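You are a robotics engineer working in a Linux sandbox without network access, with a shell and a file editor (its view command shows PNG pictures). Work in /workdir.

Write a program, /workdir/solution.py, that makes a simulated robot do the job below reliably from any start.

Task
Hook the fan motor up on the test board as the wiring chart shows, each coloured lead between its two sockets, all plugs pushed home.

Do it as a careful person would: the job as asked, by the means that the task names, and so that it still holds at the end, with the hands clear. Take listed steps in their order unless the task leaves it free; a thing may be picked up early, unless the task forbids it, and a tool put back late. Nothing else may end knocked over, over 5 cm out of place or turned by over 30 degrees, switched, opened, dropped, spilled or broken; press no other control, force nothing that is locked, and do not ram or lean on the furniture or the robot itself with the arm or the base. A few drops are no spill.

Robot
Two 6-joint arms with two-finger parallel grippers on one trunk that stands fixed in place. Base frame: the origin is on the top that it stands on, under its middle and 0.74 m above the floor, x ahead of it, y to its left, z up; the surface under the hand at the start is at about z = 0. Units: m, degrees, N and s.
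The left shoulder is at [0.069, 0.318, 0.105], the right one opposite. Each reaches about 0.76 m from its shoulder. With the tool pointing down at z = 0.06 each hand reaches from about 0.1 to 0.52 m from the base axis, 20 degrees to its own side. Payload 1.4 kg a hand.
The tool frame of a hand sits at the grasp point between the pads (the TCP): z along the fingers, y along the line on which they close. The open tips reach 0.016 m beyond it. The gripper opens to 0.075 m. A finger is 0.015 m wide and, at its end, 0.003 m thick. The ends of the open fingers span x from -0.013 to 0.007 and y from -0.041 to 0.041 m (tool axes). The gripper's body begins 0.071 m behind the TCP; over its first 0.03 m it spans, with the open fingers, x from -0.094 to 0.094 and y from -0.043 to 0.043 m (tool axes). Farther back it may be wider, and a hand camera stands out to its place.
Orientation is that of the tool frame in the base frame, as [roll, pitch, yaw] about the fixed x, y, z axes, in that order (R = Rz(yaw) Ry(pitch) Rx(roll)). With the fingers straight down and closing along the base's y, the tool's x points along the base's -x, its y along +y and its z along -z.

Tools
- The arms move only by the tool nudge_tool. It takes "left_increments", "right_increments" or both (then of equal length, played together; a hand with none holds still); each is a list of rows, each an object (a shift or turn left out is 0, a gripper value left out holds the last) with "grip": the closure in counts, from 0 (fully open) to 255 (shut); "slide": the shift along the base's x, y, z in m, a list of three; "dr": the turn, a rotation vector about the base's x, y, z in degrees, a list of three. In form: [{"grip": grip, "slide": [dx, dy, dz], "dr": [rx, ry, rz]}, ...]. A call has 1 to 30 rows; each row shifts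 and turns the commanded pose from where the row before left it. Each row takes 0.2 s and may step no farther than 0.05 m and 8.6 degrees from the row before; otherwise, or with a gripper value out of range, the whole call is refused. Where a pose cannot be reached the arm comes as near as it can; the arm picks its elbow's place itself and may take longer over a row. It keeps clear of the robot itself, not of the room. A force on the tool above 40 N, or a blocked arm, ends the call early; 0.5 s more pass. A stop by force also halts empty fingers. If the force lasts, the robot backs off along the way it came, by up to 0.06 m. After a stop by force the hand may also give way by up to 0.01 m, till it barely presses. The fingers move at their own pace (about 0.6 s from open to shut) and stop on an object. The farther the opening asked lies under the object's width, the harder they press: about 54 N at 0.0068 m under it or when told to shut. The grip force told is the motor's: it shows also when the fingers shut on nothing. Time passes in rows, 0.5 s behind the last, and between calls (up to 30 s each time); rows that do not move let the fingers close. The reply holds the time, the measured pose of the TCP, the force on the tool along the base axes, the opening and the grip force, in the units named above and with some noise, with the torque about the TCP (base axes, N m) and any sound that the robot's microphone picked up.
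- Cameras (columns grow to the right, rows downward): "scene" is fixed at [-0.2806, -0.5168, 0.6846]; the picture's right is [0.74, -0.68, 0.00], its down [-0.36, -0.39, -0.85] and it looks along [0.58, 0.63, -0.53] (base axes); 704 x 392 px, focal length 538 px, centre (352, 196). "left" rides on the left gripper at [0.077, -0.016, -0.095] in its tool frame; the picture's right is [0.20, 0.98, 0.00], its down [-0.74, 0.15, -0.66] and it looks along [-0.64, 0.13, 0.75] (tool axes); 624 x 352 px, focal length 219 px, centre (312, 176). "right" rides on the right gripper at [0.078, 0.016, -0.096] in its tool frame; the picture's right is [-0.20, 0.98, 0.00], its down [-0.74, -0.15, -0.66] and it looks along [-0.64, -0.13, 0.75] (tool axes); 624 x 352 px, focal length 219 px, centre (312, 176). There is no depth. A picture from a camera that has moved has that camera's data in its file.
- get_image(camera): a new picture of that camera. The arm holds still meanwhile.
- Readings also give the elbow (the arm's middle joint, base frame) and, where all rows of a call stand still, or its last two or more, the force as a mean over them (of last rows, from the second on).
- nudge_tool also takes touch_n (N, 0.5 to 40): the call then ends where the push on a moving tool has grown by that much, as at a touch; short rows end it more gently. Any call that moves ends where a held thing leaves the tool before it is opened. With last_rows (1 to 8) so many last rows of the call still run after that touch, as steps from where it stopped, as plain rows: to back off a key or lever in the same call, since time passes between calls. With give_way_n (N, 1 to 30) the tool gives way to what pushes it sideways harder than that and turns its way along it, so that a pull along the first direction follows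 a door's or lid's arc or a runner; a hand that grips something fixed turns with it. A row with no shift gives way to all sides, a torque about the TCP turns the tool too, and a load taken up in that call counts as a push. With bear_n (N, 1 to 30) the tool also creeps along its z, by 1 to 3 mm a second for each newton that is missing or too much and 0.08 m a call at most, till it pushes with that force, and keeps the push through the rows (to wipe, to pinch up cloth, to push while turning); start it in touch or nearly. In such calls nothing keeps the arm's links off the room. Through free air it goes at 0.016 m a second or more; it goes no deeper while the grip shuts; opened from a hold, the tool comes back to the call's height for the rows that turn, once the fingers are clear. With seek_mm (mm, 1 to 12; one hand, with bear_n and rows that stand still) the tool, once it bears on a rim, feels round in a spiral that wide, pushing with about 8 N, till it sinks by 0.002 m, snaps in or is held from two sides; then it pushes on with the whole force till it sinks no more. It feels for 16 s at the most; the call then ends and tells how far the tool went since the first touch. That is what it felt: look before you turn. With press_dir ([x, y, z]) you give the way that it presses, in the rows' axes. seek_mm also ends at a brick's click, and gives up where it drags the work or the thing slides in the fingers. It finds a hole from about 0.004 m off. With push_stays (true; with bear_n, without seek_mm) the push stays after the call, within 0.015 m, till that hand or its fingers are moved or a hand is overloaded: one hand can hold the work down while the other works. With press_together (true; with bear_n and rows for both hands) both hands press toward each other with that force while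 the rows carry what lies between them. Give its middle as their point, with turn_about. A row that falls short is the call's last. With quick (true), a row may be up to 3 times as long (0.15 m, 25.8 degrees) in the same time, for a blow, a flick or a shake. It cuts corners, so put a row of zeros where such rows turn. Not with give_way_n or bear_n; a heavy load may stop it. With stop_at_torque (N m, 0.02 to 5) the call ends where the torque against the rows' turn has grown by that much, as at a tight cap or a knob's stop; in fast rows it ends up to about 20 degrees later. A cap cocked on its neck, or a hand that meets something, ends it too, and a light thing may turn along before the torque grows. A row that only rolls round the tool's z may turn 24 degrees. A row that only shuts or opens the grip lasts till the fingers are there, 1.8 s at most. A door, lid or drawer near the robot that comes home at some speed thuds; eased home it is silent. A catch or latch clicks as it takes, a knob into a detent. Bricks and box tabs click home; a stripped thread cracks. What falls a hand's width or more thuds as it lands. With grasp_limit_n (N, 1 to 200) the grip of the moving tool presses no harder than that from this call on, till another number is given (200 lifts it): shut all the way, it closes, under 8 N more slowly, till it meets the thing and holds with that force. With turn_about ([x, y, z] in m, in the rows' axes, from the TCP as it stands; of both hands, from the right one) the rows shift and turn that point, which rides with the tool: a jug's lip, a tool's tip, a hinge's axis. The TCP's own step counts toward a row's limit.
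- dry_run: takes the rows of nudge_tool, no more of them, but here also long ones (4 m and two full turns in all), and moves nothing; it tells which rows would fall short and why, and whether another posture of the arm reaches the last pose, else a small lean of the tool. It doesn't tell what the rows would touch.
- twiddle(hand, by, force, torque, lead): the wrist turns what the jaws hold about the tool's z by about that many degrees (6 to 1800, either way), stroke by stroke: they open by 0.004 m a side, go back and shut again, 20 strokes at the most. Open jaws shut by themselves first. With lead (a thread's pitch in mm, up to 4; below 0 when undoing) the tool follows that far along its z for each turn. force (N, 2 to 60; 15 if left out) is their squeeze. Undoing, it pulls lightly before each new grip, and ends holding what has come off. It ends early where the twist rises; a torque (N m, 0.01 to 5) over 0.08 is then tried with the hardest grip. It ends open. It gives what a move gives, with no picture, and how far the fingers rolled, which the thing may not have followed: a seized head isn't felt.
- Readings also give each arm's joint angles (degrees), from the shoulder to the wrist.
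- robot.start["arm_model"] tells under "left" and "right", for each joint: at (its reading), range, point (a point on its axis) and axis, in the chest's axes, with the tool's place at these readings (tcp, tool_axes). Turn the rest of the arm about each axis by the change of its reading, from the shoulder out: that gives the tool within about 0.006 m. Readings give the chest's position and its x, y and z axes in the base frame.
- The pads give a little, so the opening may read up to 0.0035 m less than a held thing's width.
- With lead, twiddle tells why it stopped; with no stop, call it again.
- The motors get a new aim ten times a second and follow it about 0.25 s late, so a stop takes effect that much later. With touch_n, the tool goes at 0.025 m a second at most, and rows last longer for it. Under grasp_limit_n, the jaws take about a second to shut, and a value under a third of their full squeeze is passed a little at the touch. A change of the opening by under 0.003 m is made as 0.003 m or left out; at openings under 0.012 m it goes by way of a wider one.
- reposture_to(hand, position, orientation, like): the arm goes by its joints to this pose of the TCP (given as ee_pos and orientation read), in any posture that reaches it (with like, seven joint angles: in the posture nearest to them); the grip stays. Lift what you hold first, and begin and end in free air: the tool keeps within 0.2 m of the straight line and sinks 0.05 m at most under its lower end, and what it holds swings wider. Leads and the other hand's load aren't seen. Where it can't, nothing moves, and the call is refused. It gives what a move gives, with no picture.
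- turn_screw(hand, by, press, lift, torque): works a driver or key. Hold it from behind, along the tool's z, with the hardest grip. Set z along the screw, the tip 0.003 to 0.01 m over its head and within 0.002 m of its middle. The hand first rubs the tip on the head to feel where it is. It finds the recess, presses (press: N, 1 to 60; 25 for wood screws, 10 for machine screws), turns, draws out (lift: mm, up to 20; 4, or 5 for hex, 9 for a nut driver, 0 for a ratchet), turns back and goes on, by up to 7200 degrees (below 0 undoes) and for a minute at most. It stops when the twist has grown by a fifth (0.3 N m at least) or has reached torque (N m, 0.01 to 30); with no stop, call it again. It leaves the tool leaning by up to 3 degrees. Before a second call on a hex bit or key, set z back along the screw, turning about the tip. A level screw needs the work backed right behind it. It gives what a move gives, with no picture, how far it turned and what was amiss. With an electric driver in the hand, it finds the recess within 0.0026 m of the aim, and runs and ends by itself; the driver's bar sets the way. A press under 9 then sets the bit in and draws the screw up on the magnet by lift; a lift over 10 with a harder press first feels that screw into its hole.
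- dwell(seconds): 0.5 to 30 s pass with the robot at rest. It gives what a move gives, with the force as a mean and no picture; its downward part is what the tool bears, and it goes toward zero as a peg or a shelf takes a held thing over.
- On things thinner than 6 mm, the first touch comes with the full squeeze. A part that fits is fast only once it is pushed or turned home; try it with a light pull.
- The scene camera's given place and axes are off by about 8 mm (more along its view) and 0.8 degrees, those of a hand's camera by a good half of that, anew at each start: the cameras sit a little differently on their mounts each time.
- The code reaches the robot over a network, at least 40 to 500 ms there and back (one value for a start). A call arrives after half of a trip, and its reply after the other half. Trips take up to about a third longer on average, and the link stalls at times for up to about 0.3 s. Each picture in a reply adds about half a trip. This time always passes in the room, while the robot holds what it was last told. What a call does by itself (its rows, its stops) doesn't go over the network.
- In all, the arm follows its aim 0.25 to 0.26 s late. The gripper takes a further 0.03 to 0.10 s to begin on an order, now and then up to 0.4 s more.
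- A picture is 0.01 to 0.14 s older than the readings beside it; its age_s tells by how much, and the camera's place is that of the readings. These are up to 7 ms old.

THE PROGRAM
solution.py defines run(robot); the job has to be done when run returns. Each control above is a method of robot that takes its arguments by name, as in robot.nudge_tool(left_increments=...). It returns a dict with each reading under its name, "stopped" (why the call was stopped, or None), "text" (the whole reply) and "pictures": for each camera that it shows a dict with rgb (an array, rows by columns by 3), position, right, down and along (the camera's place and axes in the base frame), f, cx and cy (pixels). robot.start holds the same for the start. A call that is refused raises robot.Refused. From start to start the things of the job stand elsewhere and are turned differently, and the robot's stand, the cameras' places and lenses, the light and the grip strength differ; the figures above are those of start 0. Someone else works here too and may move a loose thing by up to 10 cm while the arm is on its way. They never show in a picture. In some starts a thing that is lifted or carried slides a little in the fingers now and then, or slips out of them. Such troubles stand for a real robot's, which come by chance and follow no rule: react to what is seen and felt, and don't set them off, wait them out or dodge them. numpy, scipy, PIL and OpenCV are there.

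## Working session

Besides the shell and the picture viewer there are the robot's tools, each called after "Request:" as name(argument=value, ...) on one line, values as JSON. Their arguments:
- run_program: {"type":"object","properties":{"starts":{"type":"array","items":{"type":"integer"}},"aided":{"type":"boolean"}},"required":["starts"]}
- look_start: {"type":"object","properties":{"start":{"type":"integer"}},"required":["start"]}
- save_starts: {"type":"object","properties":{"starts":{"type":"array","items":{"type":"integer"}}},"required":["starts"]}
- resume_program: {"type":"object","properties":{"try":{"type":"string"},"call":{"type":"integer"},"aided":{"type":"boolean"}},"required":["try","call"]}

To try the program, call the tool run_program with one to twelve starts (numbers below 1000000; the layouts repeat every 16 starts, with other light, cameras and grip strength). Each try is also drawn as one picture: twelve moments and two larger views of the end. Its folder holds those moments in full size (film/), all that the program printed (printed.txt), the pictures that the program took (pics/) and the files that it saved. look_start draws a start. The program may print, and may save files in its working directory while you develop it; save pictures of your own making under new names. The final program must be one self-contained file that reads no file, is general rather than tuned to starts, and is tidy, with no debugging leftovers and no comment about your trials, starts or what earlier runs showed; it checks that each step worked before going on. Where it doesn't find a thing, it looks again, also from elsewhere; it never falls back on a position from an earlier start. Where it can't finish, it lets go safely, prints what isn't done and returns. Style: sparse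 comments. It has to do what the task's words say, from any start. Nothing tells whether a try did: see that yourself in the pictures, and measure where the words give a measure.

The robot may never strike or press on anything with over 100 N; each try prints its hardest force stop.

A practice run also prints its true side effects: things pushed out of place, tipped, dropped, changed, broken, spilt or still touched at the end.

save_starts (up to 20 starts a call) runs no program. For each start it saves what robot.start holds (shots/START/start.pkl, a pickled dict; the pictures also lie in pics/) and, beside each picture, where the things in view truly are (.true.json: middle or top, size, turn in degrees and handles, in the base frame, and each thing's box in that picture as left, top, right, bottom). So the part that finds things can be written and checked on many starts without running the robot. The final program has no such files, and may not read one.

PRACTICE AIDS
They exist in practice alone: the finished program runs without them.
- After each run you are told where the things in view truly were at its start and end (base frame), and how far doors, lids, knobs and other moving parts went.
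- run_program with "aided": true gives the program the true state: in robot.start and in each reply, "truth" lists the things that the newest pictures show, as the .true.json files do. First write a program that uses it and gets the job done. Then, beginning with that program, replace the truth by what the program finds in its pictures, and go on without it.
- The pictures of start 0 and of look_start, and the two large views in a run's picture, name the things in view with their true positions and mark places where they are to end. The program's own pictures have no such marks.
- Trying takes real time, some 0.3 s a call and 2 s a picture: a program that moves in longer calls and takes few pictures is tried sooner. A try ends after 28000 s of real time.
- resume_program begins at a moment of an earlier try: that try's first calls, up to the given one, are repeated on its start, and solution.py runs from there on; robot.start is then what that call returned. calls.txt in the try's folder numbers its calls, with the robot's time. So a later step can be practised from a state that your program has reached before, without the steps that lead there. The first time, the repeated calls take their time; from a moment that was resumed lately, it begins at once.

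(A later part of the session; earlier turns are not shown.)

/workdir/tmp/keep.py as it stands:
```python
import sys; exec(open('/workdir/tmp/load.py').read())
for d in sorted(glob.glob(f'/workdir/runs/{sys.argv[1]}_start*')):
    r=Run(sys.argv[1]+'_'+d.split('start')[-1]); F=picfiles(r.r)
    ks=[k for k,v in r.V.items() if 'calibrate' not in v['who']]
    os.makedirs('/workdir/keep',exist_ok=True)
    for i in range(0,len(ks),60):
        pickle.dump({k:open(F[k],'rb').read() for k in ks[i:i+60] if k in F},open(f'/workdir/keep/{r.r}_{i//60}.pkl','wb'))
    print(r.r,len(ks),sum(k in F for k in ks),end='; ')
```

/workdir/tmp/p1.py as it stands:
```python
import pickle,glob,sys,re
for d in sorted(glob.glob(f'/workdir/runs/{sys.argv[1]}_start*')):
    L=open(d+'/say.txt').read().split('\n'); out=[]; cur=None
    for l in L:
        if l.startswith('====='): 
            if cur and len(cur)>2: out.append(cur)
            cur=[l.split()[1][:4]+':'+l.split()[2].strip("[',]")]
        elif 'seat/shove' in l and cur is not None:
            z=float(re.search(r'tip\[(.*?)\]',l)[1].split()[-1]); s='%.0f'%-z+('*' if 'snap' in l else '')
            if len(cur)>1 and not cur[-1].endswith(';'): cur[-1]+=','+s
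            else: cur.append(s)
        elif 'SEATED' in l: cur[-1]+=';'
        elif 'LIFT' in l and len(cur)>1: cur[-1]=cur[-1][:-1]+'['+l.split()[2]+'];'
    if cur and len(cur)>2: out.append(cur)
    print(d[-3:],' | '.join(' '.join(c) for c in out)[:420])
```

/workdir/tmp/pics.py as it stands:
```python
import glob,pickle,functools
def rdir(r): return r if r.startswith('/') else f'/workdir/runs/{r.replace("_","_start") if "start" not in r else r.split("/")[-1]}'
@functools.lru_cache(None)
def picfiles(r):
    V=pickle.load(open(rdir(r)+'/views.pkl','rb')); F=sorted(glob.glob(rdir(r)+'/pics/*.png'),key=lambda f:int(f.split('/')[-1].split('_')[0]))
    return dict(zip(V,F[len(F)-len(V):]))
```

Request:
run_program(starts=[192,193,194,195,196,197,199,201,202,204,205,206])

```text
start 192: the program ran to its end; ended at 1609 s after 639 calls; force stops 0; side effects: none; picture: runs/033_start192/film.png
truly, at the start (base frame, m): brown patch lead middle [0.314, 0.638, 0.003]; brown banana plug middle [0.318, 0.522, 0.007], turned 7.0 degrees; brown banana plug middle [0.355, 0.53, 0.007], turned -161.0 degrees; blue patch lead middle [0.19, -0.098, 0.003]; blue banana plug middle [0.162, 0.014, 0.007], turned -172.0 degrees; blue banana plug middle [0.2, 0.017, 0.007], turned 3.0 degrees; white patch lead middle [0.501, 0.595, 0.003]; white banana plug middle [0.507, 0.48, 0.007], turned 8.0 degrees; white banana plug middle [0.544, 0.488, 0.007], turned -160.0 degrees; yellow patch lead middle [0.539, -0.155, 0.003]; yellow banana plug middle [0.456, -0.075, 0.007], turned -143.0 degrees; yellow banana plug middle [0.487, -0.052, 0.007], turned 35.0 degrees; red patch lead middle [0.154, 0.573, 0.003]; red banana plug middle [0.204, 0.469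, 0.007], turned 35.0 degrees; red banana plug middle [0.236, 0.491, 0.007], turned -144.0 degrees; black patch lead middle [0.441, 0.638, 0.003]
truly, at the end (base frame, m): brown patch lead middle [0.353, 0.319, 0.088]; brown banana plug middle [0.297, 0.28, 0.057], turned 46.0 degrees; brown banana plug middle [0.297, 0.344, 0.057], turned 20.0 degrees; blue patch lead middle [0.378, 0.33, 0.086]; blue banana plug middle [0.415, 0.31, 0.057], turned -1.0 degrees; blue banana plug middle [0.297, 0.38, 0.057], turned -104.0 degrees; white patch lead middle [0.355, 0.29, 0.067]; white banana plug middle [0.297, 0.244, 0.057], turned 77.0 degrees; white banana plug middle [0.415, 0.274, 0.057], turned -18.0 degrees; yellow patch lead middle [0.372, 0.174, 0.11]; yellow banana plug middle [0.415, 0.238, 0.057], turned 135.0 degrees; yellow banana plug middle [0.297, 0.208, 0.057], turned 120.0 degrees; red patch lead middle [0.367, 0.223, 0.084]; red banana plug middle [0.415, 0.202, 0.057], turned 94.0 degrees; red banana plug middle [0.297, 0.172, 0.057], turned -43.0 degrees; black patch lead middle [0.378, 0.107, 0.071]
undone [] setbacks 2 cpu 106

start 193: the program ran to its end; ended at 2004 s after 753 calls; force stops 0; side effects: none; picture: runs/033_start193/film.png
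truly, at the start (base frame, m): brown patch lead middle [0.301, 0.533, 0.003]; brown banana plug middle [0.27, 0.421, 0.007], turned -11.0 degrees; brown banana plug middle [0.307, 0.417, 0.007], turned -179.0 degrees; blue patch lead middle [0.227, -0.202, 0.003]; blue banana plug middle [0.193, -0.092, 0.007], turned -166.0 degrees; blue banana plug middle [0.23, -0.087, 0.007], turned 6.0 degrees; white patch lead middle [0.502, 0.548, 0.003]; white banana plug middle [0.477, 0.435, 0.007], turned -8.0 degrees; white banana plug middle [0.515, 0.433, 0.007], turned -175.0 degrees; yellow patch lead middle [0.469, -0.184, 0.003]; yellow banana plug middle [0.383, -0.107, 0.007], turned -140.0 degrees; yellow banana plug middle [0.413, -0.083, 0.007], turned 38.0 degrees; red patch lead middle [0.151, 0.521, 0.003]; red banana plug middle [0.187, 0.411, 0.007], turned 27.0 degrees; red banana plug middle [0.22, 0.428, 0.007], turned -151.0 degrees; black patch lead middle [0.4, 0.535, 0.003]
truly, at the end (base frame, m): brown patch lead middle [0.311, 0.246, 0.102]; brown banana plug middle [0.247, 0.294, 0.057], turned -128.0 degrees; brown banana plug middle [0.247, 0.23, 0.057], turned 26.0 degrees; blue patch lead middle [0.336, 0.299, 0.071]; blue banana plug middle [0.247, 0.33, 0.057], turned -112.0 degrees; blue banana plug middle [0.365, 0.26, 0.057], turned -151.0 degrees; white patch lead middle [0.321, 0.158, 0.126]; white banana plug middle [0.247, 0.194, 0.057], turned 62.0 degrees; white banana plug middle [0.365, 0.224, 0.057], turned -111.0 degrees; yellow patch lead middle [0.287, 0.128, 0.079]; yellow banana plug middle [0.247, 0.158, 0.057], turned -60.0 degrees; yellow banana plug middle [0.365, 0.188, 0.057], turned 69.0 degrees; red patch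 lead middle [0.319, 0.177, 0.08]; red banana plug middle [0.365, 0.152, 0.057], turned -61.0 degrees; red banana plug middle [0.247, 0.122, 0.057], turned -100.0 degrees; black patch lead middle [0.329, 0.06, 0.067]
undone [] setbacks 5 cpu 125

start 194: the program ran to its end; ended at 2038 s after 768 calls; force stops 0; side effects: none; picture: runs/033_start194/film.png
truly, at the start (base frame, m): brown patch lead middle [0.363, 0.638, 0.003]; brown banana plug middle [0.324, 0.529, 0.007], turned -15.0 degrees; brown banana plug middle [0.361, 0.522, 0.007], turned 178.0 degrees; blue patch lead middle [0.148, -0.043, 0.003]; blue banana plug middle [0.166, 0.071, 0.007], turned 168.0 degrees; blue banana plug middle [0.202, 0.059, 0.007], turned -20.0 degrees; white patch lead middle [0.52, 0.595, 0.003]; white banana plug middle [0.489, 0.483, 0.007], turned -11.0 degrees; white banana plug middle [0.526, 0.479, 0.007], turned -178.0 degrees; yellow patch lead middle [0.492, -0.182, 0.003]; yellow banana plug middle [0.456, -0.072, 0.007], turned -171.0 degrees; yellow banana plug middle [0.494, -0.066, 0.007], turned 8.0 degrees; red patch lead middle [0.119, 0.499, 0.003]; red banana plug middle [0.157, 0.39, 0.007], turned 28.0 degrees; red banana plug middle [0.191, 0.409, 0.007], turned -150.0 degrees; black patch lead middle [0.434, 0.587, 0.003]
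truly, at the end (base frame, m): brown patch lead middle [0.344, 0.312, 0.087]; brown banana plug middle [0.297, 0.28, 0.057], turned 52.0 degrees; brown banana plug middle [0.297, 0.344, 0.057], turned -23.0 degrees; blue patch lead middle [0.38, 0.328, 0.083]; blue banana plug middle [0.415, 0.31, 0.057], turned 47.0 degrees; blue banana plug middle [0.297, 0.38, 0.057], turned -107.0 degrees; white patch lead middle [0.369, 0.274, 0.07]; white banana plug middle [0.297, 0.244, 0.057], turned 72.0 degrees; white banana plug middle [0.415, 0.274, 0.057], turned -25.0 degrees; yellow patch lead middle [0.375, 0.178, 0.086]; yellow banana plug middle [0.415, 0.238, 0.057], turned 108.0 degrees; yellow banana plug middle [0.297, 0.208, 0.057], turned 130.0 degrees; red patch lead middle [0.382, 0.225, 0.08]; red banana plug middle [0.415, 0.202, 0.057], turned 154.0 degrees; red banana plug middle [0.297, 0.172, 0.057], turned -31.0 degrees; black patch lead middle [0.38, 0.095, 0.096]
undone [] setbacks 0 cpu 111

start 195: the program ran to its end; ended at 1881 s after 702 calls; force stops 0; side effects: none; picture: runs/033_start195/film.png
truly, at the start (base frame, m): brown patch lead middle [0.347, 0.178, 0.003]; brown banana plug middle [0.362, 0.064, 0.007], turned -174.0 degrees; blue patch lead middle [0.189, -0.56, 0.003]; blue banana plug middle [0.182, -0.445, 0.007], turned -179.0 degrees; blue banana plug middle [0.22, -0.449, 0.007], turned -8.0 degrees; white patch lead middle [0.517, 0.215, 0.004]; white banana plug middle [0.531, 0.1, 0.006], turned -172.0 degrees; white banana plug middle [0.564, 0.111, 0.007], turned -164.0 degrees; yellow patch lead middle [0.439, -0.578, 0.003]; yellow banana plug middle [0.432, -0.463, 0.007], turned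 175.0 degrees; yellow banana plug middle [0.47, -0.467, 0.007], turned -7.0 degrees; red patch lead middle [0.239, 0.14, 0.003]; red banana plug middle [0.178, 0.042, 0.007], turned -23.0 degrees; red banana plug middle [0.213, 0.027, 0.007], turned 159.0 degrees; black patch lead middle [0.463, 0.204, 0.004]; black banana plug middle [0.409, 0.105, 0.006], turned 162.0 degrees
truly, at the end (base frame, m): brown patch lead middle [0.359, -0.102, 0.098]; brown banana plug middle [0.297, -0.12, 0.057], turned -60.0 degrees; blue patch lead middle [0.381, -0.042, 0.064]; blue banana plug middle [0.415, -0.09, 0.057], turned -24.0 degrees; white patch lead middle [0.386, -0.15, 0.068]; white banana plug middle [0.297, -0.156, 0.057], turned 87.0 degrees; white banana plug middle [0.415, -0.126, 0.057], turned -161.0 degrees; yellow patch lead middle [0.368, -0.138, 0.075]; yellow banana plug middle [0.297, -0.192, 0.057], turned -114.0 degrees; yellow banana plug middle [0.415, -0.162, 0.057], turned 134.0 degrees; red patch lead middle [0.353, -0.156, 0.087]; red banana plug middle [0.297, -0.228, 0.057], turned -72.0 degrees; red banana plug middle [0.415, -0.198, 0.058], turned 154.0 degrees; black patch lead middle [0.344, -0.215, 0.073]; black banana plug middle [0.297, -0.292, 0.057], turned 163.0 degrees; black banana plug middle [0.415, -0.234, 0.057], turned 21.0 degrees
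undone [] setbacks 0 cpu 111

start 196: the program ran to its end; ended at 1474 s after 575 calls; force stops 0; side effects: none; picture: runs/033_start196/film.png
truly, at the start (base frame, m): brown patch lead middle [0.347, 0.301, 0.003]; brown banana plug middle [0.358, 0.186, 0.007], turned -177.0 degrees; blue patch lead middle [0.29, -0.457, 0.003]; blue banana plug middle [0.253, -0.348, 0.007], turned -167.0 degrees; blue banana plug middle [0.291, -0.341, 0.007], turned 7.0 degrees; white patch lead middle [0.558, 0.3, 0.003]; white banana plug middle [0.55, 0.184, 0.007], turned 1.0 degrees; white banana plug middle [0.588, 0.188, 0.007], turned -167.0 degrees; yellow patch lead middle [0.509, -0.432, 0.003]; yellow banana plug middle [0.458, -0.328, 0.007], turned -163.0 degrees; yellow banana plug middle [0.495, -0.317, 0.007], turned 15.0 degrees; red patch lead middle [0.229, 0.257, 0.003]; red banana plug middle [0.168, 0.159, 0.007], turned -23.0 degrees; red banana plug middle [0.203, 0.145, 0.007], turned 158.0 degrees; black patch lead middle [0.447, 0.326, 0.003]; black banana plug middle [0.398, 0.221, 0.007], turned -20.0 degrees
truly, at the end (base frame, m): brown patch lead middle [0.352, 0.02, 0.08]; brown banana plug middle [0.297, 0.044, 0.057], turned 18.0 degrees; brown banana plug middle [0.297, -0.02, 0.057], turned 85.0 degrees; blue patch lead middle [0.378, 0.074, 0.07]; blue banana plug middle [0.415, 0.01, 0.057], turned -28.0 degrees; blue banana plug middle [0.297, 0.08, 0.057], turned -120.0 degrees; white patch lead middle [0.387, -0.041, 0.068]; white banana plug middle [0.297, -0.056, 0.057], turned -75.0 degrees; white banana plug middle [0.415, -0.026, 0.057], turned -131.0 degrees; yellow patch lead middle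 [0.37, -0.077, 0.083]; yellow banana plug middle [0.415, -0.062, 0.057], turned -98.0 degrees; yellow banana plug middle [0.297, -0.092, 0.057], turned 64.0 degrees; red patch lead middle [0.375, -0.115, 0.08]; red banana plug middle [0.415, -0.098, 0.057], turned -22.0 degrees; red banana plug middle [0.297, -0.128, 0.057], turned -95.0 degrees; black patch lead middle [0.367, -0.118, 0.098]
undone [] setbacks 1 cpu 89

start 197: the program ran to its end; ended at 1941 s after 686 calls; force stops 0; side effects: none; picture: runs/033_start197/film.png
truly, at the start (base frame, m): brown patch lead middle [0.279, 0.615, 0.003]; brown banana plug middle [0.273, 0.499, 0.007], turned 2.0 degrees; brown banana plug middle [0.311, 0.503, 0.007], turned -166.0 degrees; blue patch lead middle [0.096, -0.079, 0.003]; blue banana plug middle [0.094, 0.037, 0.007], turned 178.0 degrees; blue banana plug middle [0.131, 0.031, 0.007], turned -10.0 degrees; white patch lead middle [0.432, 0.589, 0.003]; white banana plug middle [0.415, 0.475, 0.007], turned -4.0 degrees; white banana plug middle [0.453, 0.476, 0.007], turned -171.0 degrees; yellow patch lead middle [0.358, -0.135, 0.005]; yellow banana plug middle [0.359, -0.021, 0.006], turned 174.0 degrees; yellow banana plug middle [0.395, -0.025, 0.006], turned 171.0 degrees; red patch lead middle [0.168, 0.59, 0.003]; red banana plug middle [0.184, 0.475, 0.007], turned 17.0 degrees; red banana plug middle [0.22, 0.487, 0.007], turned -162.0 degrees; black patch lead middle [0.363, 0.595, 0.003]
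truly, at the end (base frame, m): brown patch lead middle [0.305, 0.323, 0.087]; brown banana plug middle [0.247, 0.344, 0.057], turned -109.0 degrees; brown banana plug middle [0.247, 0.28, 0.057], turned 36.0 degrees; blue patch lead middle [0.327, 0.326, 0.085]; blue banana plug middle [0.365, 0.31, 0.057], turned 38.0 degrees; blue banana plug middle [0.247, 0.38, 0.057], turned -120.0 degrees; white patch lead middle [0.345, 0.236, 0.095]; white banana plug middle [0.365, 0.274, 0.057], turned -137.0 degrees; white banana plug middle [0.247, 0.244, 0.057], turned 140.0 degrees; yellow patch lead middle [0.307, 0.189, 0.065]; yellow banana plug middle [0.365, 0.238, 0.057], turned 39.0 degrees; yellow banana plug middle [0.247, 0.208, 0.057], turned 136.0 degrees; red patch lead middle [0.323, 0.134, 0.088]; red banana plug middle [0.247, 0.172, 0.057], turned -57.0 degrees; red banana plug middle [0.365, 0.202, 0.057], turned -97.0 degrees; black patch lead middle [0.337, 0.1, 0.072]
undone [] setbacks 4 cpu 112

start 199: the program ran to its end; ended at 2369 s after 890 calls; force stops 0; side effects: none; picture: runs/033_start199/film.png
truly, at the start (base frame, m): brown patch lead middle [0.346, 0.323, 0.003]; brown banana plug middle [0.36, 0.208, 0.007], turned -4.0 degrees; blue patch lead middle [0.267, -0.507, 0.003]; blue banana plug middle [0.252, -0.392, 0.007], turned -175.0 degrees; blue banana plug middle [0.29, -0.394, 0.007], turned -3.0 degrees; white patch lead middle [0.489, 0.306, 0.003]; white banana plug middle [0.491, 0.189, 0.007], turned -174.0 degrees; white banana plug middle [0.521, 0.197, 0.007], turned 6.0 degrees; yellow patch lead middle [0.465, -0.439, 0.003]; yellow banana plug middle [0.455, -0.323, 0.007],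 turned 175.0 degrees; yellow banana plug middle [0.493, -0.327, 0.007], turned -7.0 degrees; red patch lead middle [0.212, 0.244, 0.003]; red banana plug middle [0.137, 0.155, 0.007], turned -31.0 degrees; red banana plug middle [0.17, 0.136, 0.007], turned 150.0 degrees; black patch lead middle [0.389, 0.296, 0.006]; black banana plug middle [0.398, 0.183, 0.007], turned 11.0 degrees
truly, at the end (base frame, m): brown patch lead middle [0.359, 0.029, 0.1]; brown banana plug middle [0.297, 0.044, 0.057], turned 43.0 degrees; brown banana plug middle [0.297, -0.02, 0.057], turned 70.0 degrees; blue patch lead middle [0.364, 0.036, 0.074]; blue banana plug middle [0.415, 0.01, 0.057], turned -107.0 degrees; blue banana plug middle [0.297, 0.08, 0.057], turned 159.0 degrees; white patch lead middle [0.375, -0.055, 0.075]; white banana plug middle [0.297, -0.056, 0.057], turned -85.0 degrees; white banana plug middle [0.415, -0.026, 0.057], turned -103.0 degrees; yellow patch lead middle [0.352, -0.03, 0.088]; yellow banana plug middle [0.297, -0.092, 0.057], turned -106.0 degrees; yellow banana plug middle [0.415, -0.062, 0.057], turned 149.0 degrees; red patch lead middle [0.375, -0.089, 0.088]; red banana plug middle [0.415, -0.098, 0.057], turned 156.0 degrees; red banana plug middle [0.297, -0.128, 0.057], turned -115.0 degrees; black patch lead middle [0.348, -0.116, 0.107]
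undone [] setbacks 5 cpu 143

start 201: the program ran to its end; ended at 1600 s after 617 calls; force stops 0; side effects: none; picture: runs/033_start201/film.png
truly, at the start (base frame, m): brown patch lead middle [0.307, 0.609, 0.003]; brown banana plug middle [0.267, 0.501, 0.007], turned 173.0 degrees; brown banana plug middle [0.304, 0.493, 0.007], turned 173.0 degrees; blue patch lead middle [0.06, -0.09, 0.003]; blue banana plug middle [0.104, 0.016, 0.007], turned 154.0 degrees; blue banana plug middle [0.137, -0.004, 0.007], turned -34.0 degrees; white patch lead middle [0.432, 0.612, 0.003]; white banana plug middle [0.433, 0.497, 0.007], turned 5.0 degrees; white banana plug middle [0.47, 0.503, 0.007], turned -162.0 degrees; yellow patch lead middle [0.446, -0.178, 0.003]; yellow banana plug middle [0.421, -0.065, 0.007], turned -176.0 degrees; yellow banana plug middle [0.459, -0.063, 0.007], turned 2.0 degrees; red patch lead middle [0.186, 0.62, 0.003]; red banana plug middle [0.153, 0.509, 0.007], turned -8.0 degrees; red banana plug middle [0.19, 0.505, 0.007], turned 173.0 degrees; black patch lead middle [0.369, 0.616, 0.003]
truly, at the end (base frame, m): brown patch lead middle [0.283, 0.332, 0.07]; brown banana plug middle [0.247, 0.28, 0.057], turned 74.0 degrees; blue patch lead middle [0.31, 0.396, 0.103]; blue banana plug middle [0.365, 0.31, 0.057], turned -22.0 degrees; white patch lead middle [0.271, 0.286, 0.074]; white banana plug middle [0.247, 0.244, 0.057], turned 72.0 degrees; white banana plug middle [0.365, 0.274, 0.057], turned -72.0 degrees; yellow patch lead middle [0.307, 0.158, 0.1]; yellow banana plug middle [0.365, 0.238, 0.057], turned -138.0 degrees; yellow banana plug middle [0.247, 0.208, 0.057], turned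 119.0 degrees; red patch lead middle [0.332, 0.225, 0.083]; red banana plug middle [0.365, 0.202, 0.057], turned 95.0 degrees; red banana plug middle [0.247, 0.172, 0.057], turned 6.0 degrees; black patch lead middle [0.337, 0.106, 0.061]; black banana plug middle [0.247, 0.108, 0.057], turned -53.0 degrees; black banana plug middle [0.365, 0.166, 0.057], turned -37.0 degrees
undone [] setbacks 1 cpu 108

start 202: the program ran to its end; ended at 1714 s after 592 calls; force stops 0; side effects: none; picture: runs/033_start202/film.png
truly, at the start (base frame, m): brown patch lead middle [0.33, 0.421, 0.003]; brown banana plug middle [0.322, 0.305, 0.007], turned 1.0 degrees; brown banana plug middle [0.36, 0.309, 0.007], turned -167.0 degrees; blue patch lead middle [0.19, -0.288, 0.003]; blue banana plug middle [0.156, -0.177, 0.007], turned -166.0 degrees; blue banana plug middle [0.193, -0.172, 0.007], turned 6.0 degrees; white patch lead middle [0.55, 0.424, 0.003]; white banana plug middle [0.49, 0.325, 0.007], turned -26.0 degrees; white banana plug middle [0.526, 0.311, 0.007], turned 166.0 degrees; yellow patch lead middle [0.463, -0.335, 0.003]; yellow banana plug middle [0.409, -0.232, 0.007], turned -161.0 degrees; yellow banana plug middle [0.445, -0.22, 0.007], turned 17.0 degrees; red patch lead middle [0.182, 0.359, 0.003]; red banana plug middle [0.172, 0.244, 0.007], turned 4.0 degrees; red banana plug middle [0.21, 0.247, 0.007], turned -174.0 degrees; black patch lead middle [0.403, 0.439, 0.003]
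truly, at the end (base frame, m): brown patch lead middle [0.355, 0.111, 0.091]; brown banana plug middle [0.297, 0.08, 0.057], turned -15.0 degrees; brown banana plug middle [0.297, 0.144, 0.057], turned -52.0 degrees; blue patch lead middle [0.364, 0.13, 0.06]; blue banana plug middle [0.297, 0.18, 0.057], turned -37.0 degrees; blue banana plug middle [0.415, 0.11, 0.057], turned 115.0 degrees; white patch lead middle [0.365, 0.005, 0.107]; white banana plug middle [0.297, 0.044, 0.057], turned -105.0 degrees; white banana plug middle [0.415, 0.074, 0.057], turned -58.0 degrees; yellow patch lead middle [0.394, -0.017, 0.096]; yellow banana plug middle [0.297, 0.008, 0.057], turned -89.0 degrees; yellow banana plug middle [0.415, 0.038, 0.057], turned 14.0 degrees; red patch lead middle [0.365, -0.075, 0.1]; red banana plug middle [0.415, 0.002, 0.057], turned -167.0 degrees; red banana plug middle [0.297, -0.028, 0.057], turned -99.0 degrees; black patch lead middle [0.369, -0.061, 0.093]
undone [] setbacks 1 cpu 112

start 204: the program ran to its end; ended at 1777 s after 664 calls; force stops 1, the hardest at 40 N; side effects: none; picture: runs/033_start204/film.png
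truly, at the start (base frame, m): brown patch lead middle [0.351, 0.612, 0.003]; brown banana plug middle [0.322, 0.497, 0.007], turned -12.0 degrees; brown banana plug middle [0.361, 0.5, 0.007], turned -2.0 degrees; blue patch lead middle [0.19, -0.089, 0.003]; blue banana plug middle [0.129, 0.01, 0.007], turned -151.0 degrees; blue banana plug middle [0.165, 0.024, 0.007], turned 20.0 degrees; white patch lead middle [0.508, 0.629, 0.003]; white banana plug middle [0.469, 0.52, 0.007], turned -15.0 degrees; white banana plug middle [0.506, 0.513, 0.007], turned 178.0 degrees; yellow patch lead middle [0.498, -0.143, 0.003]; yellow banana plug middle [0.484, -0.028, 0.007], turned 178.0 degrees; yellow banana plug middle [0.522, -0.029, 0.007], turned -3.0 degrees; red patch lead middle [0.133, 0.583, 0.003]; red banana plug middle [0.172, 0.475, 0.007], turned 29.0 degrees; red banana plug middle [0.205, 0.493, 0.007], turned -150.0 degrees; black patch lead middle [0.416, 0.595, 0.003]
truly, at the end (base frame, m): brown patch lead middle [0.361, 0.303, 0.105]; brown banana plug middle [0.297, 0.344, 0.057], turned -75.0 degrees; brown banana plug middle [0.297, 0.28, 0.057], turned 81.0 degrees; blue patch lead middle [0.393, 0.383, 0.075]; blue banana plug middle [0.415, 0.31, 0.057], turned -29.0 degrees; blue banana plug middle [0.297, 0.38, 0.057], turned -115.0 degrees; white patch lead middle [0.399, 0.258, 0.067]; white banana plug middle [0.415, 0.274, 0.057], turned 143.0 degrees; white banana plug middle [0.297, 0.244, 0.057], turned 64.0 degrees; yellow patch lead middle [0.37, 0.161, 0.093]; yellow banana plug middle [0.415, 0.238, 0.057], turned 116.0 degrees; yellow banana plug middle [0.297, 0.208, 0.057], turned -84.0 degrees; red patch lead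 middle [0.371, 0.227, 0.073]; red banana plug middle [0.415, 0.202, 0.057], turned 104.0 degrees; red banana plug middle [0.297, 0.172, 0.057], turned -40.0 degrees; black patch lead middle [0.359, 0.085, 0.079]
undone [] setbacks 3 cpu 113

start 205: the program ran to its end; ended at 1634 s after 643 calls; force stops 0; side effects: none; picture: runs/033_start205/film.png
truly, at the start (base frame, m): brown patch lead middle [0.347, 0.639, 0.003]; brown banana plug middle [0.321, 0.526, 0.007], turned -8.0 degrees; brown banana plug middle [0.359, 0.524, 0.007], turned -176.0 degrees; blue patch lead middle [0.145, -0.094, 0.003]; blue banana plug middle [0.197, 0.009, 0.007], turned 150.0 degrees; blue banana plug middle [0.228, -0.014, 0.007], turned -38.0 degrees; white patch lead middle [0.508, 0.622, 0.003]; white banana plug middle [0.501, 0.506, 0.007], turned 1.0 degrees; white banana plug middle [0.539, 0.51, 0.007], turned -166.0 degrees; yellow patch lead middle [0.395, -0.177, 0.003]; yellow banana plug middle [0.41, -0.066, 0.007], turned 159.0 degrees; yellow banana plug middle [0.448, -0.07, 0.007], turned -20.0 degrees; red patch lead middle [0.171, 0.535, 0.003]; red banana plug middle [0.166, 0.42, 0.007], turned 6.0 degrees; red banana plug middle [0.204, 0.424, 0.007], turned -172.0 degrees; black patch lead middle [0.434, 0.601, 0.003]
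truly, at the end (base frame, m): brown patch lead middle [0.342, 0.318, 0.085]; brown banana plug middle [0.297, 0.28, 0.057], turned 73.0 degrees; brown banana plug middle [0.297, 0.344, 0.057], turned -27.0 degrees; blue patch lead middle [0.384, 0.329, 0.081]; blue banana plug middle [0.415, 0.31, 0.057], turned 1.0 degrees; blue banana plug middle [0.297, 0.38, 0.057], turned -105.0 degrees; white patch lead middle [0.362, 0.292, 0.071]; white banana plug middle [0.297, 0.244, 0.057], turned 76.0 degrees; white banana plug middle [0.415, 0.274, 0.057], turned -19.0 degrees; yellow patch lead middle [0.328, 0.263, 0.074]; yellow banana plug middle [0.297, 0.208, 0.057], turned 41.0 degrees; yellow banana plug middle [0.415, 0.238, 0.057], turned 158.0 degrees; red patch lead middle [0.385, 0.185, 0.086]; red banana plug middle [0.415, 0.202, 0.057], turned 97.0 degrees; black patch lead middle [0.384, 0.094, 0.083]; black banana plug middle [0.415, 0.166, 0.057], turned -38.0 degrees
undone [] setbacks 2 cpu 109

start 206: the program ran to its end; ended at 3128 s after 1247 calls; force stops 0; side effects: none; picture: runs/033_start206/film.png
truly, at the start (base frame, m): brown patch lead middle [0.317, 0.341, 0.003]; brown banana plug middle [0.317, 0.225, 0.007], turned 4.0 degrees; brown banana plug middle [0.354, 0.231, 0.007], turned -163.0 degrees; blue patch lead middle [0.217, -0.473, 0.003]; blue banana plug middle [0.201, -0.359, 0.007], turned -175.0 degrees; blue banana plug middle [0.239, -0.36, 0.007], turned -3.0 degrees; white patch lead middle [0.52, 0.313, 0.003]; white banana plug middle [0.511, 0.197, 0.007], turned 0.0 degrees; white banana plug middle [0.549, 0.2, 0.007], turned -168.0 degrees; yellow patch lead middle [0.494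, -0.455, 0.003]; yellow banana plug middle [0.483, -0.34, 0.007], turned 176.0 degrees; yellow banana plug middle [0.521, -0.343, 0.007], turned -5.0 degrees; red patch lead middle [0.204, 0.326, 0.003]; red banana plug middle [0.236, 0.214, 0.007], turned 25.0 degrees; red banana plug middle [0.27, 0.231, 0.007], turned -154.0 degrees; black patch lead middle [0.387, 0.331, 0.003]
truly, at the end (base frame, m): brown patch lead middle [0.356, 0.024, 0.085]; brown banana plug middle [0.297, -0.02, 0.057], turned -23.0 degrees; brown banana plug middle [0.297, 0.044, 0.057], turned 36.0 degrees; blue patch lead middle [0.393, 0.027, 0.076]; blue banana plug middle [0.415, 0.01, 0.057], turned 3.0 degrees; blue banana plug middle [0.297, 0.08, 0.057], turned -127.0 degrees; white patch lead middle [0.377, -0.048, 0.072]; white banana plug middle [0.297, -0.056, 0.057], turned -72.0 degrees; white banana plug middle [0.415, -0.026, 0.057], turned -133.0 degrees; yellow patch lead middle [0.351, -0.055, 0.079]; yellow banana plug middle [0.297, -0.092, 0.057], turned -93.0 degrees; yellow banana plug middle [0.415, -0.062, 0.057], turned -40.0 degrees; red patch lead middle [0.344, -0.078, 0.074]; red banana plug middle [0.415, -0.098, 0.057], turned 10.0 degrees; red banana plug middle [0.297, -0.128, 0.057], turned -85.0 degrees; black patch lead middle [0.403, -0.185, 0.072]
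undone [] setbacks 7 cpu 159
```

```bash
cd /workdir; python3 tmp/keep.py 033; python3 tmp/ev.py 033 | cut -c1-230 | head -120
```

```text
033_192 78 78; 033_193 98 98; 033_194 107 107; 033_195 106 106; 033_196 69 69; 033_197 88 88; 033_199 102 102; 033_201 77 77; 033_202 72 72; 033_204 82 82; 033_205 84 84; 033_206 154 154; ## 033_start192
35 pur [-56 -269 7] y89 p-0 s0.92 r-45>B g5 NOLAY !50 socket B is out of reach put
416 blu [-152 312 7] y158 p-0 s0.83 l57>COM g11 h82/149 L13x !463 blue plug did not get into socket COM put UNBLOCK h75/149 h90/149 h38/149
598 survey 20 views t1604 L:0.8/1.2 RUN:0.9/1.4
## 033_start193
192 red [-41 202 12] y113 p-1 s0.62 l-63>HI g51 !218 plug did not come upright in fingers put
239 red [-111 -287 7] y154 p-0 s0.84 l63>HI !254 left arm stopped: stopped in row 11 (left hand): held thing 
259 red !271 no loose red plug in sight
271 regrip 3 home h90/95 FREE pull !284 plug did not come out of socket 3
284 regrip 3 suspect h53/95 [0.2/1.0]
296 red !309 no loose red plug in sight
309 regrip 3 home h38/95 FREE pull lay[  50 -275]-120 h-90/-78 L1 OK [0.5/0.8]
432 yel [74 -271 7] y-49 p-2 s0.71 l-63>MID g8 h60/-166 L1 ok-nosnap pull h30/-166 SWEEP L2 ok-nosnap pull h82/-166 SWEEP L3 OK [-1.5/0.0]
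712 survey 20 views t1998 RUN:0.7/1.0
## 033_start194
211 red [-41 -269 7] y-125 p0 s0.94 l81>HI g30 h-90/-165 L1 ok-nosnap pull h-98/-165 SWEEP L2 ok-nosnap pull h-68/-165 SWEEP L2 OK [0.5/0.0]
324 yel [-120 -240 7] y-125 p-1 s0.77 l75>MID g22 h-90/-165 L2 ok-nosnap pull h-105/-165 SWEEP L2 ok-nosnap pull h-75/-165 SWEEP L3 ok-nosnap pull h-112/-165 SWEEP L2 OK [1.0/0.3]
511 blu [-119 334 7] y147 p1 s0.84 l57>COM g29 h82/150 L1 ok-nosnap pull h75/150 SWEEP L2 ok-nosnap pull h98/150 SWEEP L3 OK [0.2/0.3]
638 survey 29 views t1844 L:0.7/2.2 COM:0.7/0.6 LOW:3.0/0.0 AUX:0.3/0.7
698 regrip LOW unchecked h-98/-165 [11.8/0.0]
707 survey 30 views t2033 L:0.9/1.1 A:0.7/1.5 LOW:-1.5/0.0
## 033_start195
223 yel [-150 96 8] y166 p-2 s0.80 r75>MID g26 h105/-166 L2 OK [3.8/0.7] pull h105/-166 SWEEP L2 ok-nosnap pull h75/-166 SWEEP L3 ok-nosnap pull h105/-166 SWEEP L4 OK [0.0/0.9]
579 survey 28 views t1698 MID:7.4/0.1 HI:0.9/2.3
636 regrip MID unchecked h120/-166 [0.2/1.0]
645 survey 28 views t1875 LOW:0.2/0.9 MID:0.2/0.2 HI:1.2/2.0
## 033_start196
127 whi [-130 -86 8] y-177 p-2 s0.77 r75>LOW g27 h98/-167 L2 ok-nosnap pull h98/-167 SWEEP L2 OK [0.2/1.0]
174 yel [163 -263 7] y105 p-0 s0.74 r69>2 !184 right arm stopped: stopped in row 11 (right hand): held thin
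253 red [-93 225 7] y-114 p-2 s0.90 l57>3 g27 lay[-150  -50]160 h-112/178 L1 ok-nosnap pull h-105/178 SWEEP L5 OK [8.0/0.0]
540 survey 17 views t1469 
## 033_start197
195 red [73 -255 7] y-114 p-1 s0.89 WEDGE !209 fingers did not shut on a plug
209 red [73 -254 7] y-114 p-1 s0.94 WEDGE !223 fingers did not shut on a plug
223 red [72 -254 7] y-114 p-1 s0.88 WEDGE !237 fingers did not shut on a plug
237 regrip 3 home h-22/-70 FREE pull lay[  25 -300]-120 h-60/-84 L1 OK [0.8/0.8]
382 whi [168 255 7] y-89 p-1 s0.78 l75>1 !391 left arm stopped: stopped in row 11 (left hand): held thing 
527 blu [-113 328 7] y151 p1 s0.84 l57>COM g30 h75/149 L1 ok-nosnap pull h90/149 SWEEP L3 OK [0.2/0.0]
641 survey 22 views t1938 COM:0.8/1.0
## 033_start199
96 blu [-53 407 7] y92 p0 s0.80 l57>COM g0 h75/150 L2 ok-nosnap pull h75/150 SWEEP L13x !159 blue plug did not get into socket COM put UNBLOCK h82/150 h82/150 h38/150
196 blu [5 295 7] y-121 p-1 s0.91 l51>COM g-25 !218 plug did not come upright in fingers put
224 blu [-7 363 7] y167 p1 s0.78 l63>COM g0 h75/150 SWEEP L12 ok-nosnap pull h75/150 !284 plug has shifted in fingers put
291 regrip N home h7/61 FREE pull lay[-125  -50]-100 h-82/-121 L1 OK [0.8/1.0]
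317 blu [-114 -57 7] y-115 p0 s0.95 r75>COM g29 h90/150 SWEEP L13x !365 blue plug did not get into socket COM put UNBLOCK h75/150 h90/150 h30/150
640 bla [-129 -47 6] y-106 p0 s1.01 r63>A !658 right arm stopped: stopped in row 11 (right hand): held thin
848 survey 20 views t2362 
## 033_start201
364 whi [-75 295 7] y37 p1 s0.85 l-63>LOW g2 h68/-166 L4 OK [1.0/0.0]
410 blu !413 no way to take blue plug
518 bro [-148 274 7] y-158 p1 s0.86 l57>L g30 h-53/-90 L1 ok-nosnap pull h-38/-90 SWEEP L6 OK [0.5/0.1]
575 survey 20 views t1594 L:0.8/1.1
## 033_start202
34 pur [30 -285 7] y78 p1 s0.84 r57>B !53 right arm stopped: stopped in row 6 (right hand): held thing
216 red [-88 227 7] y-86 p-1 s0.94 l57>3 g17 lay[-150 -125]-120 h-82/-155 L4 OK [0.5/1.0]
563 survey 14 views t1709 
## 033_start204
35 pur [49 -251 7] y94 p0 s0.85 r51>B g27 lay[-150 -100]120 h90/159 L2 !62 right arm stopped: stopped in row 2 (right hand): force on t pull !69 plug did not come out of socket B
69 regrip B suspect h-128/159 !78 fingers did not shut on a plug
302 yel [-132 -74 8] y121 p-0 s0.72 l75>2 g21 lay[-150 -125]-160 h-75/-146 L1 ok-nosnap pull h-98/-146 SWEEP L2 ok-nosnap pull h-68/-146 SWEEP L3 OK [0.5/0.9]
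374 yel [-115 -144 10] y-154 p-1 s0.76 l81>MID g31 h-90/-167 L1 ok-nosnap pull h-75/-167 SWEEP L2 OK [0.2/0.5]
619 survey 22 views t1771 
## 033_start205
245 yel [159 -237 7] y3 p-1 s0.91 l-45>2 g54 !259 plug did not come upright in fingers put
322 yel [1 -276 7] y-58 p-1 s0.86 l-63>MID g54 !341 plug did not come upright in fingers put
585 survey 28 views t1629 COM:0.6/0.7 RUN:0.7/1.4
## 033_start206
221 yel [-53 -290 8] y-117 p-2 s0.78 r75>MID g35 !239 plug did not come upright in fingers put
244 yel [-52 -278 8] y176 p2 s0.67 r57>MID g27 h105/-166 L2 ok-nosnap pull h105/-166 SWEEP L2 ok-nosnap pull h82/-166 SWEEP L2 ok-nosnap pull h105/-166 SWEEP L3 ok-nosnap pull !325 yellow plug did not get into socket MID put UNBLO
343 yel [-169 145 7] y-135 p1 s0.84 l57>MID g28 h-90/-166 SWEEP L2 ok-nosnap pull h-53/-166 SWEEP L5 ok-nosnap pull h-98/-166 SWEEP L2 ok-nosnap pull h-75/-166 SWEEP L3 OK [2.0/0.0]
542 bla [-4 -384 6] y-118 p-0 s0.85 r57>RUN g14 h128/-154 L3 ok-nosnap pull h-75/-154 SWEEP L13x !613 black plug did not get into socket RUN put UNBLOCK h135/-154 h-75/-154
643 bla [-55 -311 7] y116 p0 s0.77 r57>RUN g30 h105/-154 SWEEP L3 ok-nosnap pull h-60/-154 SWEEP L3 OK [-1.2/0.0]
698 pur [66 -214 9] y-89 p-7 s0.69 r-63>B g2 lay[ -50 -375]-140 h68/-103 L2 ok-nosnap pull h105/-103 SWEEP L2 ok-nosnap pull h0/-103 SWEEP L6 OK [1.2/0.4]
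785 pur [-73 -352 7] y-83 p-1 s0.84 r57>AUX g18 h-75/-154 L6 ok-nosnap pull h120/-154 SWEEP L4 ok-nosnap pull h-82/-154 SWEEP L3 ok-nosnap pull h-60/-154 SWEEP L6 OK [-0.5/0.0]
944 survey 22 views t2471 L:1.2/1.2 IN:0.9/1.4 2:0.8/2.0 A:0.7/1.3 MID:2.0/0.9
989 regrip MID suspect h120/-166 [1.5/0.0] FREE pull !1006 plug did not come out of socket MID
1006 regrip MID suspect h120/-166 !1012 fingers did not shut on a plug
1012 yel !1026 no loose yellow plug in sight
1026 regrip 2 home h-120/162 FREE pull lay[-125  -75]-100 h-82/-156 L4 OK [0.8/0.3]
1057 yel [-70 -109 14] y-51 p1 s0.76 r57>MID g-1 h120/-166 SWEEP L2 ok-nosnap pull h142/-166 !1097 plug has shifted in fingers put
1139 survey 30 views t3006 L:0.8/1.2 2:0.7/2.2 3:0.7/1.8 MID:-0.6/0.8 HI:1.9/3.0
1200 regrip HI suspect h120/-166 [0.5/0.6]
1209 survey 18 views t3122 L:0.8/1.9 IN:0.7/1.2 3:0.7/2.6 A:0.7/1.3
```

View /workdir/runs/033_start195/film.png

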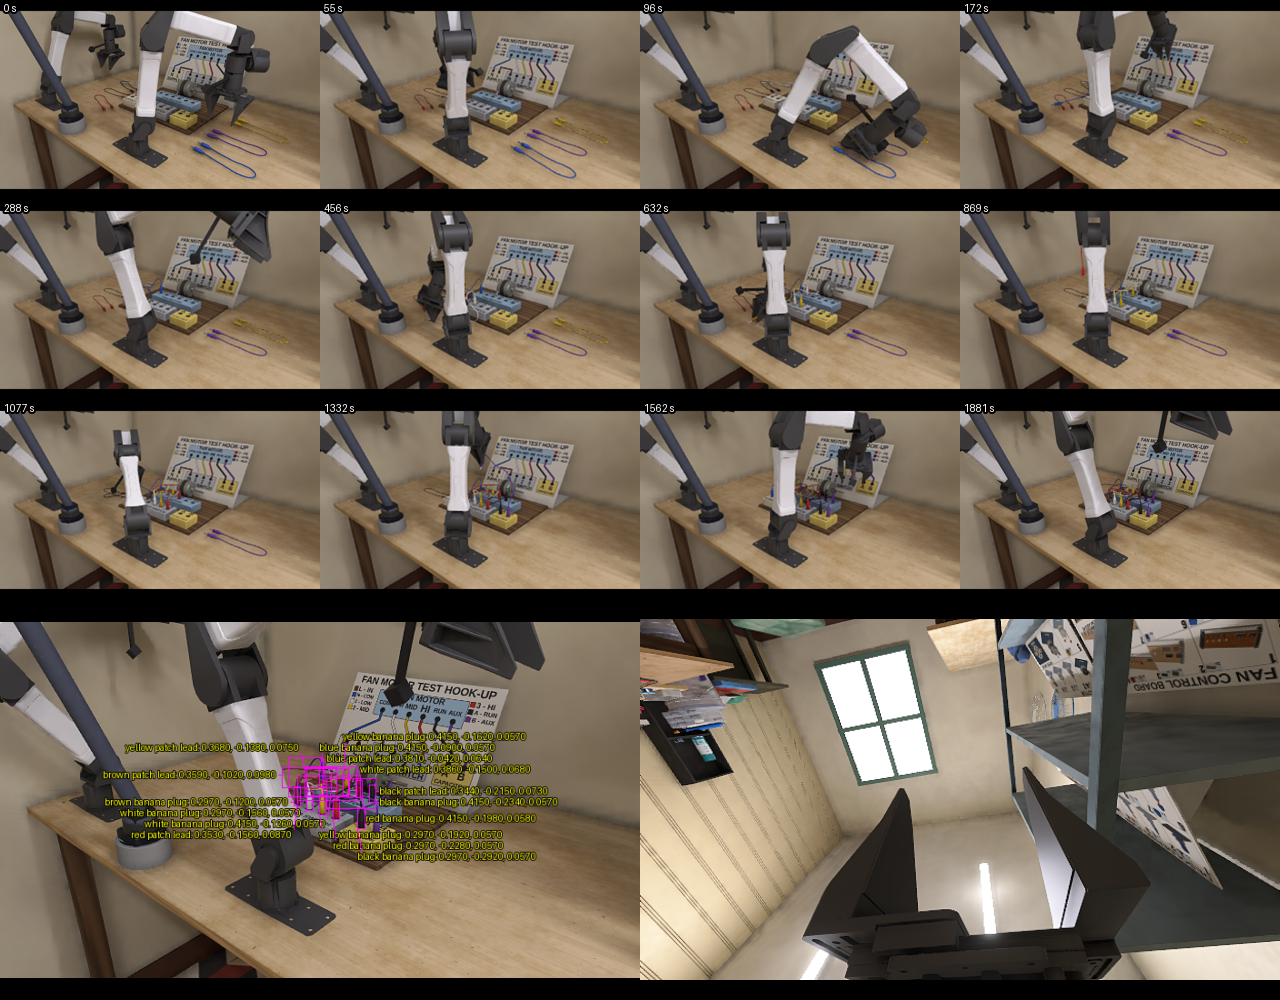

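```bash
cd /workdir && cat tmp/n1.py tmp/load.py; python3 tmp/ev.py 033_start195 all | cut -c1-200; python3 tmp/p1.py 033; python3 tmp/n1.py 033_195 HI 645-702
```

```text
# n1.py RUN socket calls... : crops round a socket, enlarged
import sys; exec(open('/workdir/tmp/load.py').read())
r=Run(sys.argv[1]); name=sys.argv[2]; cell=r.job().cell; P=cell.socket(name); ims=[]
ks=[int(k) for k in sys.argv[3:] if '-' not in k]
for a in sys.argv[3:]:
    if '-' in a:
        a,b=map(int,a.split('-')); ks+=[k for k in r.V if a<=k<=b and r.view(k).shows(P,15) and norm(r.V[k]['position']-P)<.27]
N=int(os.environ.get('N',12)); Wd=float(os.environ.get('W',.06))
if len(ks)>N: ks=[ks[int(i)] for i in np.linspace(0,len(ks)-1,N)]
for k in ks:
    v=r.view(k); d=unit(P+.01*UP-v.position); x=unit(np.cross(d,UP)); y=np.cross(d,x)
    g=P+.01*UP+np.linspace(-Wd,Wd,330)[None,:,None]*x+np.linspace(-Wd,Wd,330)[:,None,None]*y
    im=v.sample(v.rgb,g); im=(255*(im/255)**.7).astype(np.uint8).copy()
    cv2.putText(im,'%d az%.0f'%(k,np.degrees(bearing(d))),(4,14),0,.5,(0,255,0),1); ims.append(im)
save('/workdir/tmp/a.png',grid(ims,4))
exec(open('/workdir/dev.py').read()); loadsrc('see','arm','cell','plugs','find','moves','job','devtools'); exec(open('/workdir/tmp/pics.py').read())
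class Run:
    def __init__(s,r):
        s.r=r; s.d=rdir(r); s.log=pickle.load(open(s.d+'/log.pkl','rb')); s.V=pickle.load(open(s.d+'/views.pkl','rb')); s.E=pickle.load(open(s.d+'/events.pkl','rb'))
        s.cks=sorted(int(f.split('/c')[-1][:-4]) for f in glob.glob(s.d+'/c[0-9]*.pkl'))
    def job(s,call=1e9): return restore(Fake(s.log),f'{s.d}/c{max([c for c in s.cks if c<=call] or s.cks[:1])}.pkl')
    def view(s,k):
        v=View.__new__(View); v.__dict__.update(s.V[k]); v.rgb=s.pic(k); v.log=np.log(v.rgb.astype(np.float32)+8); return v
    def pic(s,k):
        if not hasattr(s,'P'):
            s.P={}
            for f in glob.glob(f'/workdir/keep/{s.r}_*.pkl'): s.P.update(pickle.load(open(f,'rb')))
        return (cv2.imdecode(np.frombuffer(s.P[k],np.uint8),1) if k in s.P else cv2.imread(picfiles(s.r)[k]))[...,::-1].copy()
    def scene(s,k):
        job=s.job(k); cell=job.cell; v=s.view(k); arm=cell.arms[v.side=='right']; o=arm.twin=cell.arms[v.side=="left"]; o.q,o.opening=v.other; cell.boxes=v.boxes
        return Scene(cell,arm,v)
def draw(sc,plugs,im=None):
    im=sc.view.rgb.copy() if im is None else im
    for p in plugs:
        for d,col in ((0,(255,0,0)),(0.017,(0,255,0)),(0.055,(0,0,255))): cv2.circle(im,tuple((sc.view.project(p.at(d))-.5).round().astype(int).tolist()),1,col,-1)
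    return im
def true_map(r):
    # maps true base-frame points into the program's frame, by the seated plugs
    cell=r.job().cell; col={n:c for c in WIRING for n in WIRING[c]}; o=[]
    for n,kw,x in r.log[::5]:
        for t in x.get('truth',[]):
            if t['name'].endswith('plug') and abs(t['centre'][2]-.057)<.0006 and min(t['tilt'],180-t['tilt'])<2:
                nm=min(WIRING[t['name'].split()[0]],key=lambda n:norm(cell.place(SOCKETS[n])-t['centre'])); o.append(np.array(t['centre'])-SOCKETS[nm])
    o=np.median(o,0)*[1,1,0]
    return lambda p:cell.place(np.array(p)-o)
## 033_start195
34 blu [-80 -282 7] y83 p-0 s0.85 r57>N g21 lay[-150  300]140 h68/135 L1 OK [0.0/1.0]
68 blu [-105 278 7] y142 p0 s0.74 r75>COM g18 h82/149 L1 OK [0.5/1.0]
104 whi [235 274 6] y-82 p-2 s0.70 l-57>None put
122 whi [-123 34 7] y-118 p1 s0.91 r75>1 g29 lay[-125  100]120 h75/146 L2 OK [0.0/1.0]
161 whi [-159 107 7] y140 p0 s0.81 r-63>LOW g8 h-53/-166 L2 OK [0.2/0.4]
193 yel [135 -296 7] y82 p0 s0.78 r69>2 g28 lay[-150   75]140 h75/148 L1 OK [0.2/1.0]
223 yel [-150 96 8] y166 p-2 s0.80 r75>MID g26 h105/-166 L2 OK [3.8/0.7] pull h105/-166 SWEEP L2 ok-nosnap pull h75/-166 SWEEP L3 ok-nosnap pull h105/-166 SWEEP L4 OK [0.0/0.9]
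317 red [-118 216 7] y-111 p-0 s0.96 r81>3 g16 lay[ -75 -300]-140 h-60/-108 L1 OK [0.5/0.7]
346 red [-86 -278 6] y-130 p1 s0.95 r75>HI g24 h112/-166 L2 OK [1.2/0.9]
380 bla [94 275 6] y-129 p-1 s0.80 l-69>None put
392 bla [151 271 7] y-4 p-3 s0.72 r-45>A g1 lay[-100 -325]-140 h0/-116 L2 OK [-1.5/0.0]
427 bla [-121 -302 6] y-106 p-0 s0.87 r57>RUN g29 h-82/-154 L1 OK [-1.5/0.0]
457 pur [-11 -266 7] y91 p-0 s0.84 r57>B g17 lay[-125 -325]-160 h-60/-127 L1 OK [1.0/0.4]
486 pur [-163 -316 7] y-160 p0 s0.91 r57>AUX g26 h-82/-154 L1 OK [0.2/0.0]
517 bro [64 245 7] y-95 p0 s0.91 l57>L g28 lay[ 75 325]60 h15/69 L1 OK [0.5/0.6]
548 bro [81 329 7] y91 p-2 s0.87 l69>IN g21 h-15/89 L1 OK [0.5/0.6]
579 survey 28 views t1698 MID:7.4/0.1 HI:0.9/2.3
636 regrip MID unchecked h120/-166 [0.2/1.0]
645 survey 28 views t1875 LOW:0.2/0.9 MID:0.2/0.2 HI:1.2/2.0
192 
193 yell:MID 12,14,16; 11,15,16; 12,15,18*,19[-1.5];
194 red:HI 9,10,17,18; 12,16,17; 12,15,20*,20[0.5]; | yell:MID 11,13,18,19; 14,16,18; 13,16,17; 13,18*,18[1.0]; | blue:COM 12,14,17,18; 14,16,18; 10,12,19*,19[0.2];
195 yell:MID 12,16,18*,18[3.8]; 13,17,18; 11,13,18,19; 13,16,19*,20[0.0];
196 whit:LOW 12,16,18; 14,19*,19[0.2]; | red:3 7,8,15,18; 12,17*,19[8.0];
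197 blue:COM 7,8,15,17; 14,18*,18[0.2];
199 
201 brow:L 5,6,13,16,17; 12,18*,19[0.5];
202 
204 yell:2 12,15,17; 12,14,16; 12,15,18*,18[0.5]; | yell:MID 13,15,16; 12,17*,17[0.2];
205 
206 yell:MID 13,16,18; 10,12,18,19; 13,16,18; 13,15,18,19,21; | yell:MID 9,10,17,18; 15,17,18; 15,16,17; 14,16,16,21*,20[2.0]; | blac:RUN 5,6,8; 7,8,18*,19[-1.2]; | purp:B 6,8,12,13; 7,9,12; 12,18*,18[1.2]; | purp:AUX 5,6,6; 6,7,16,18; 15,16,18; 14,18*,19[-0.5];
```

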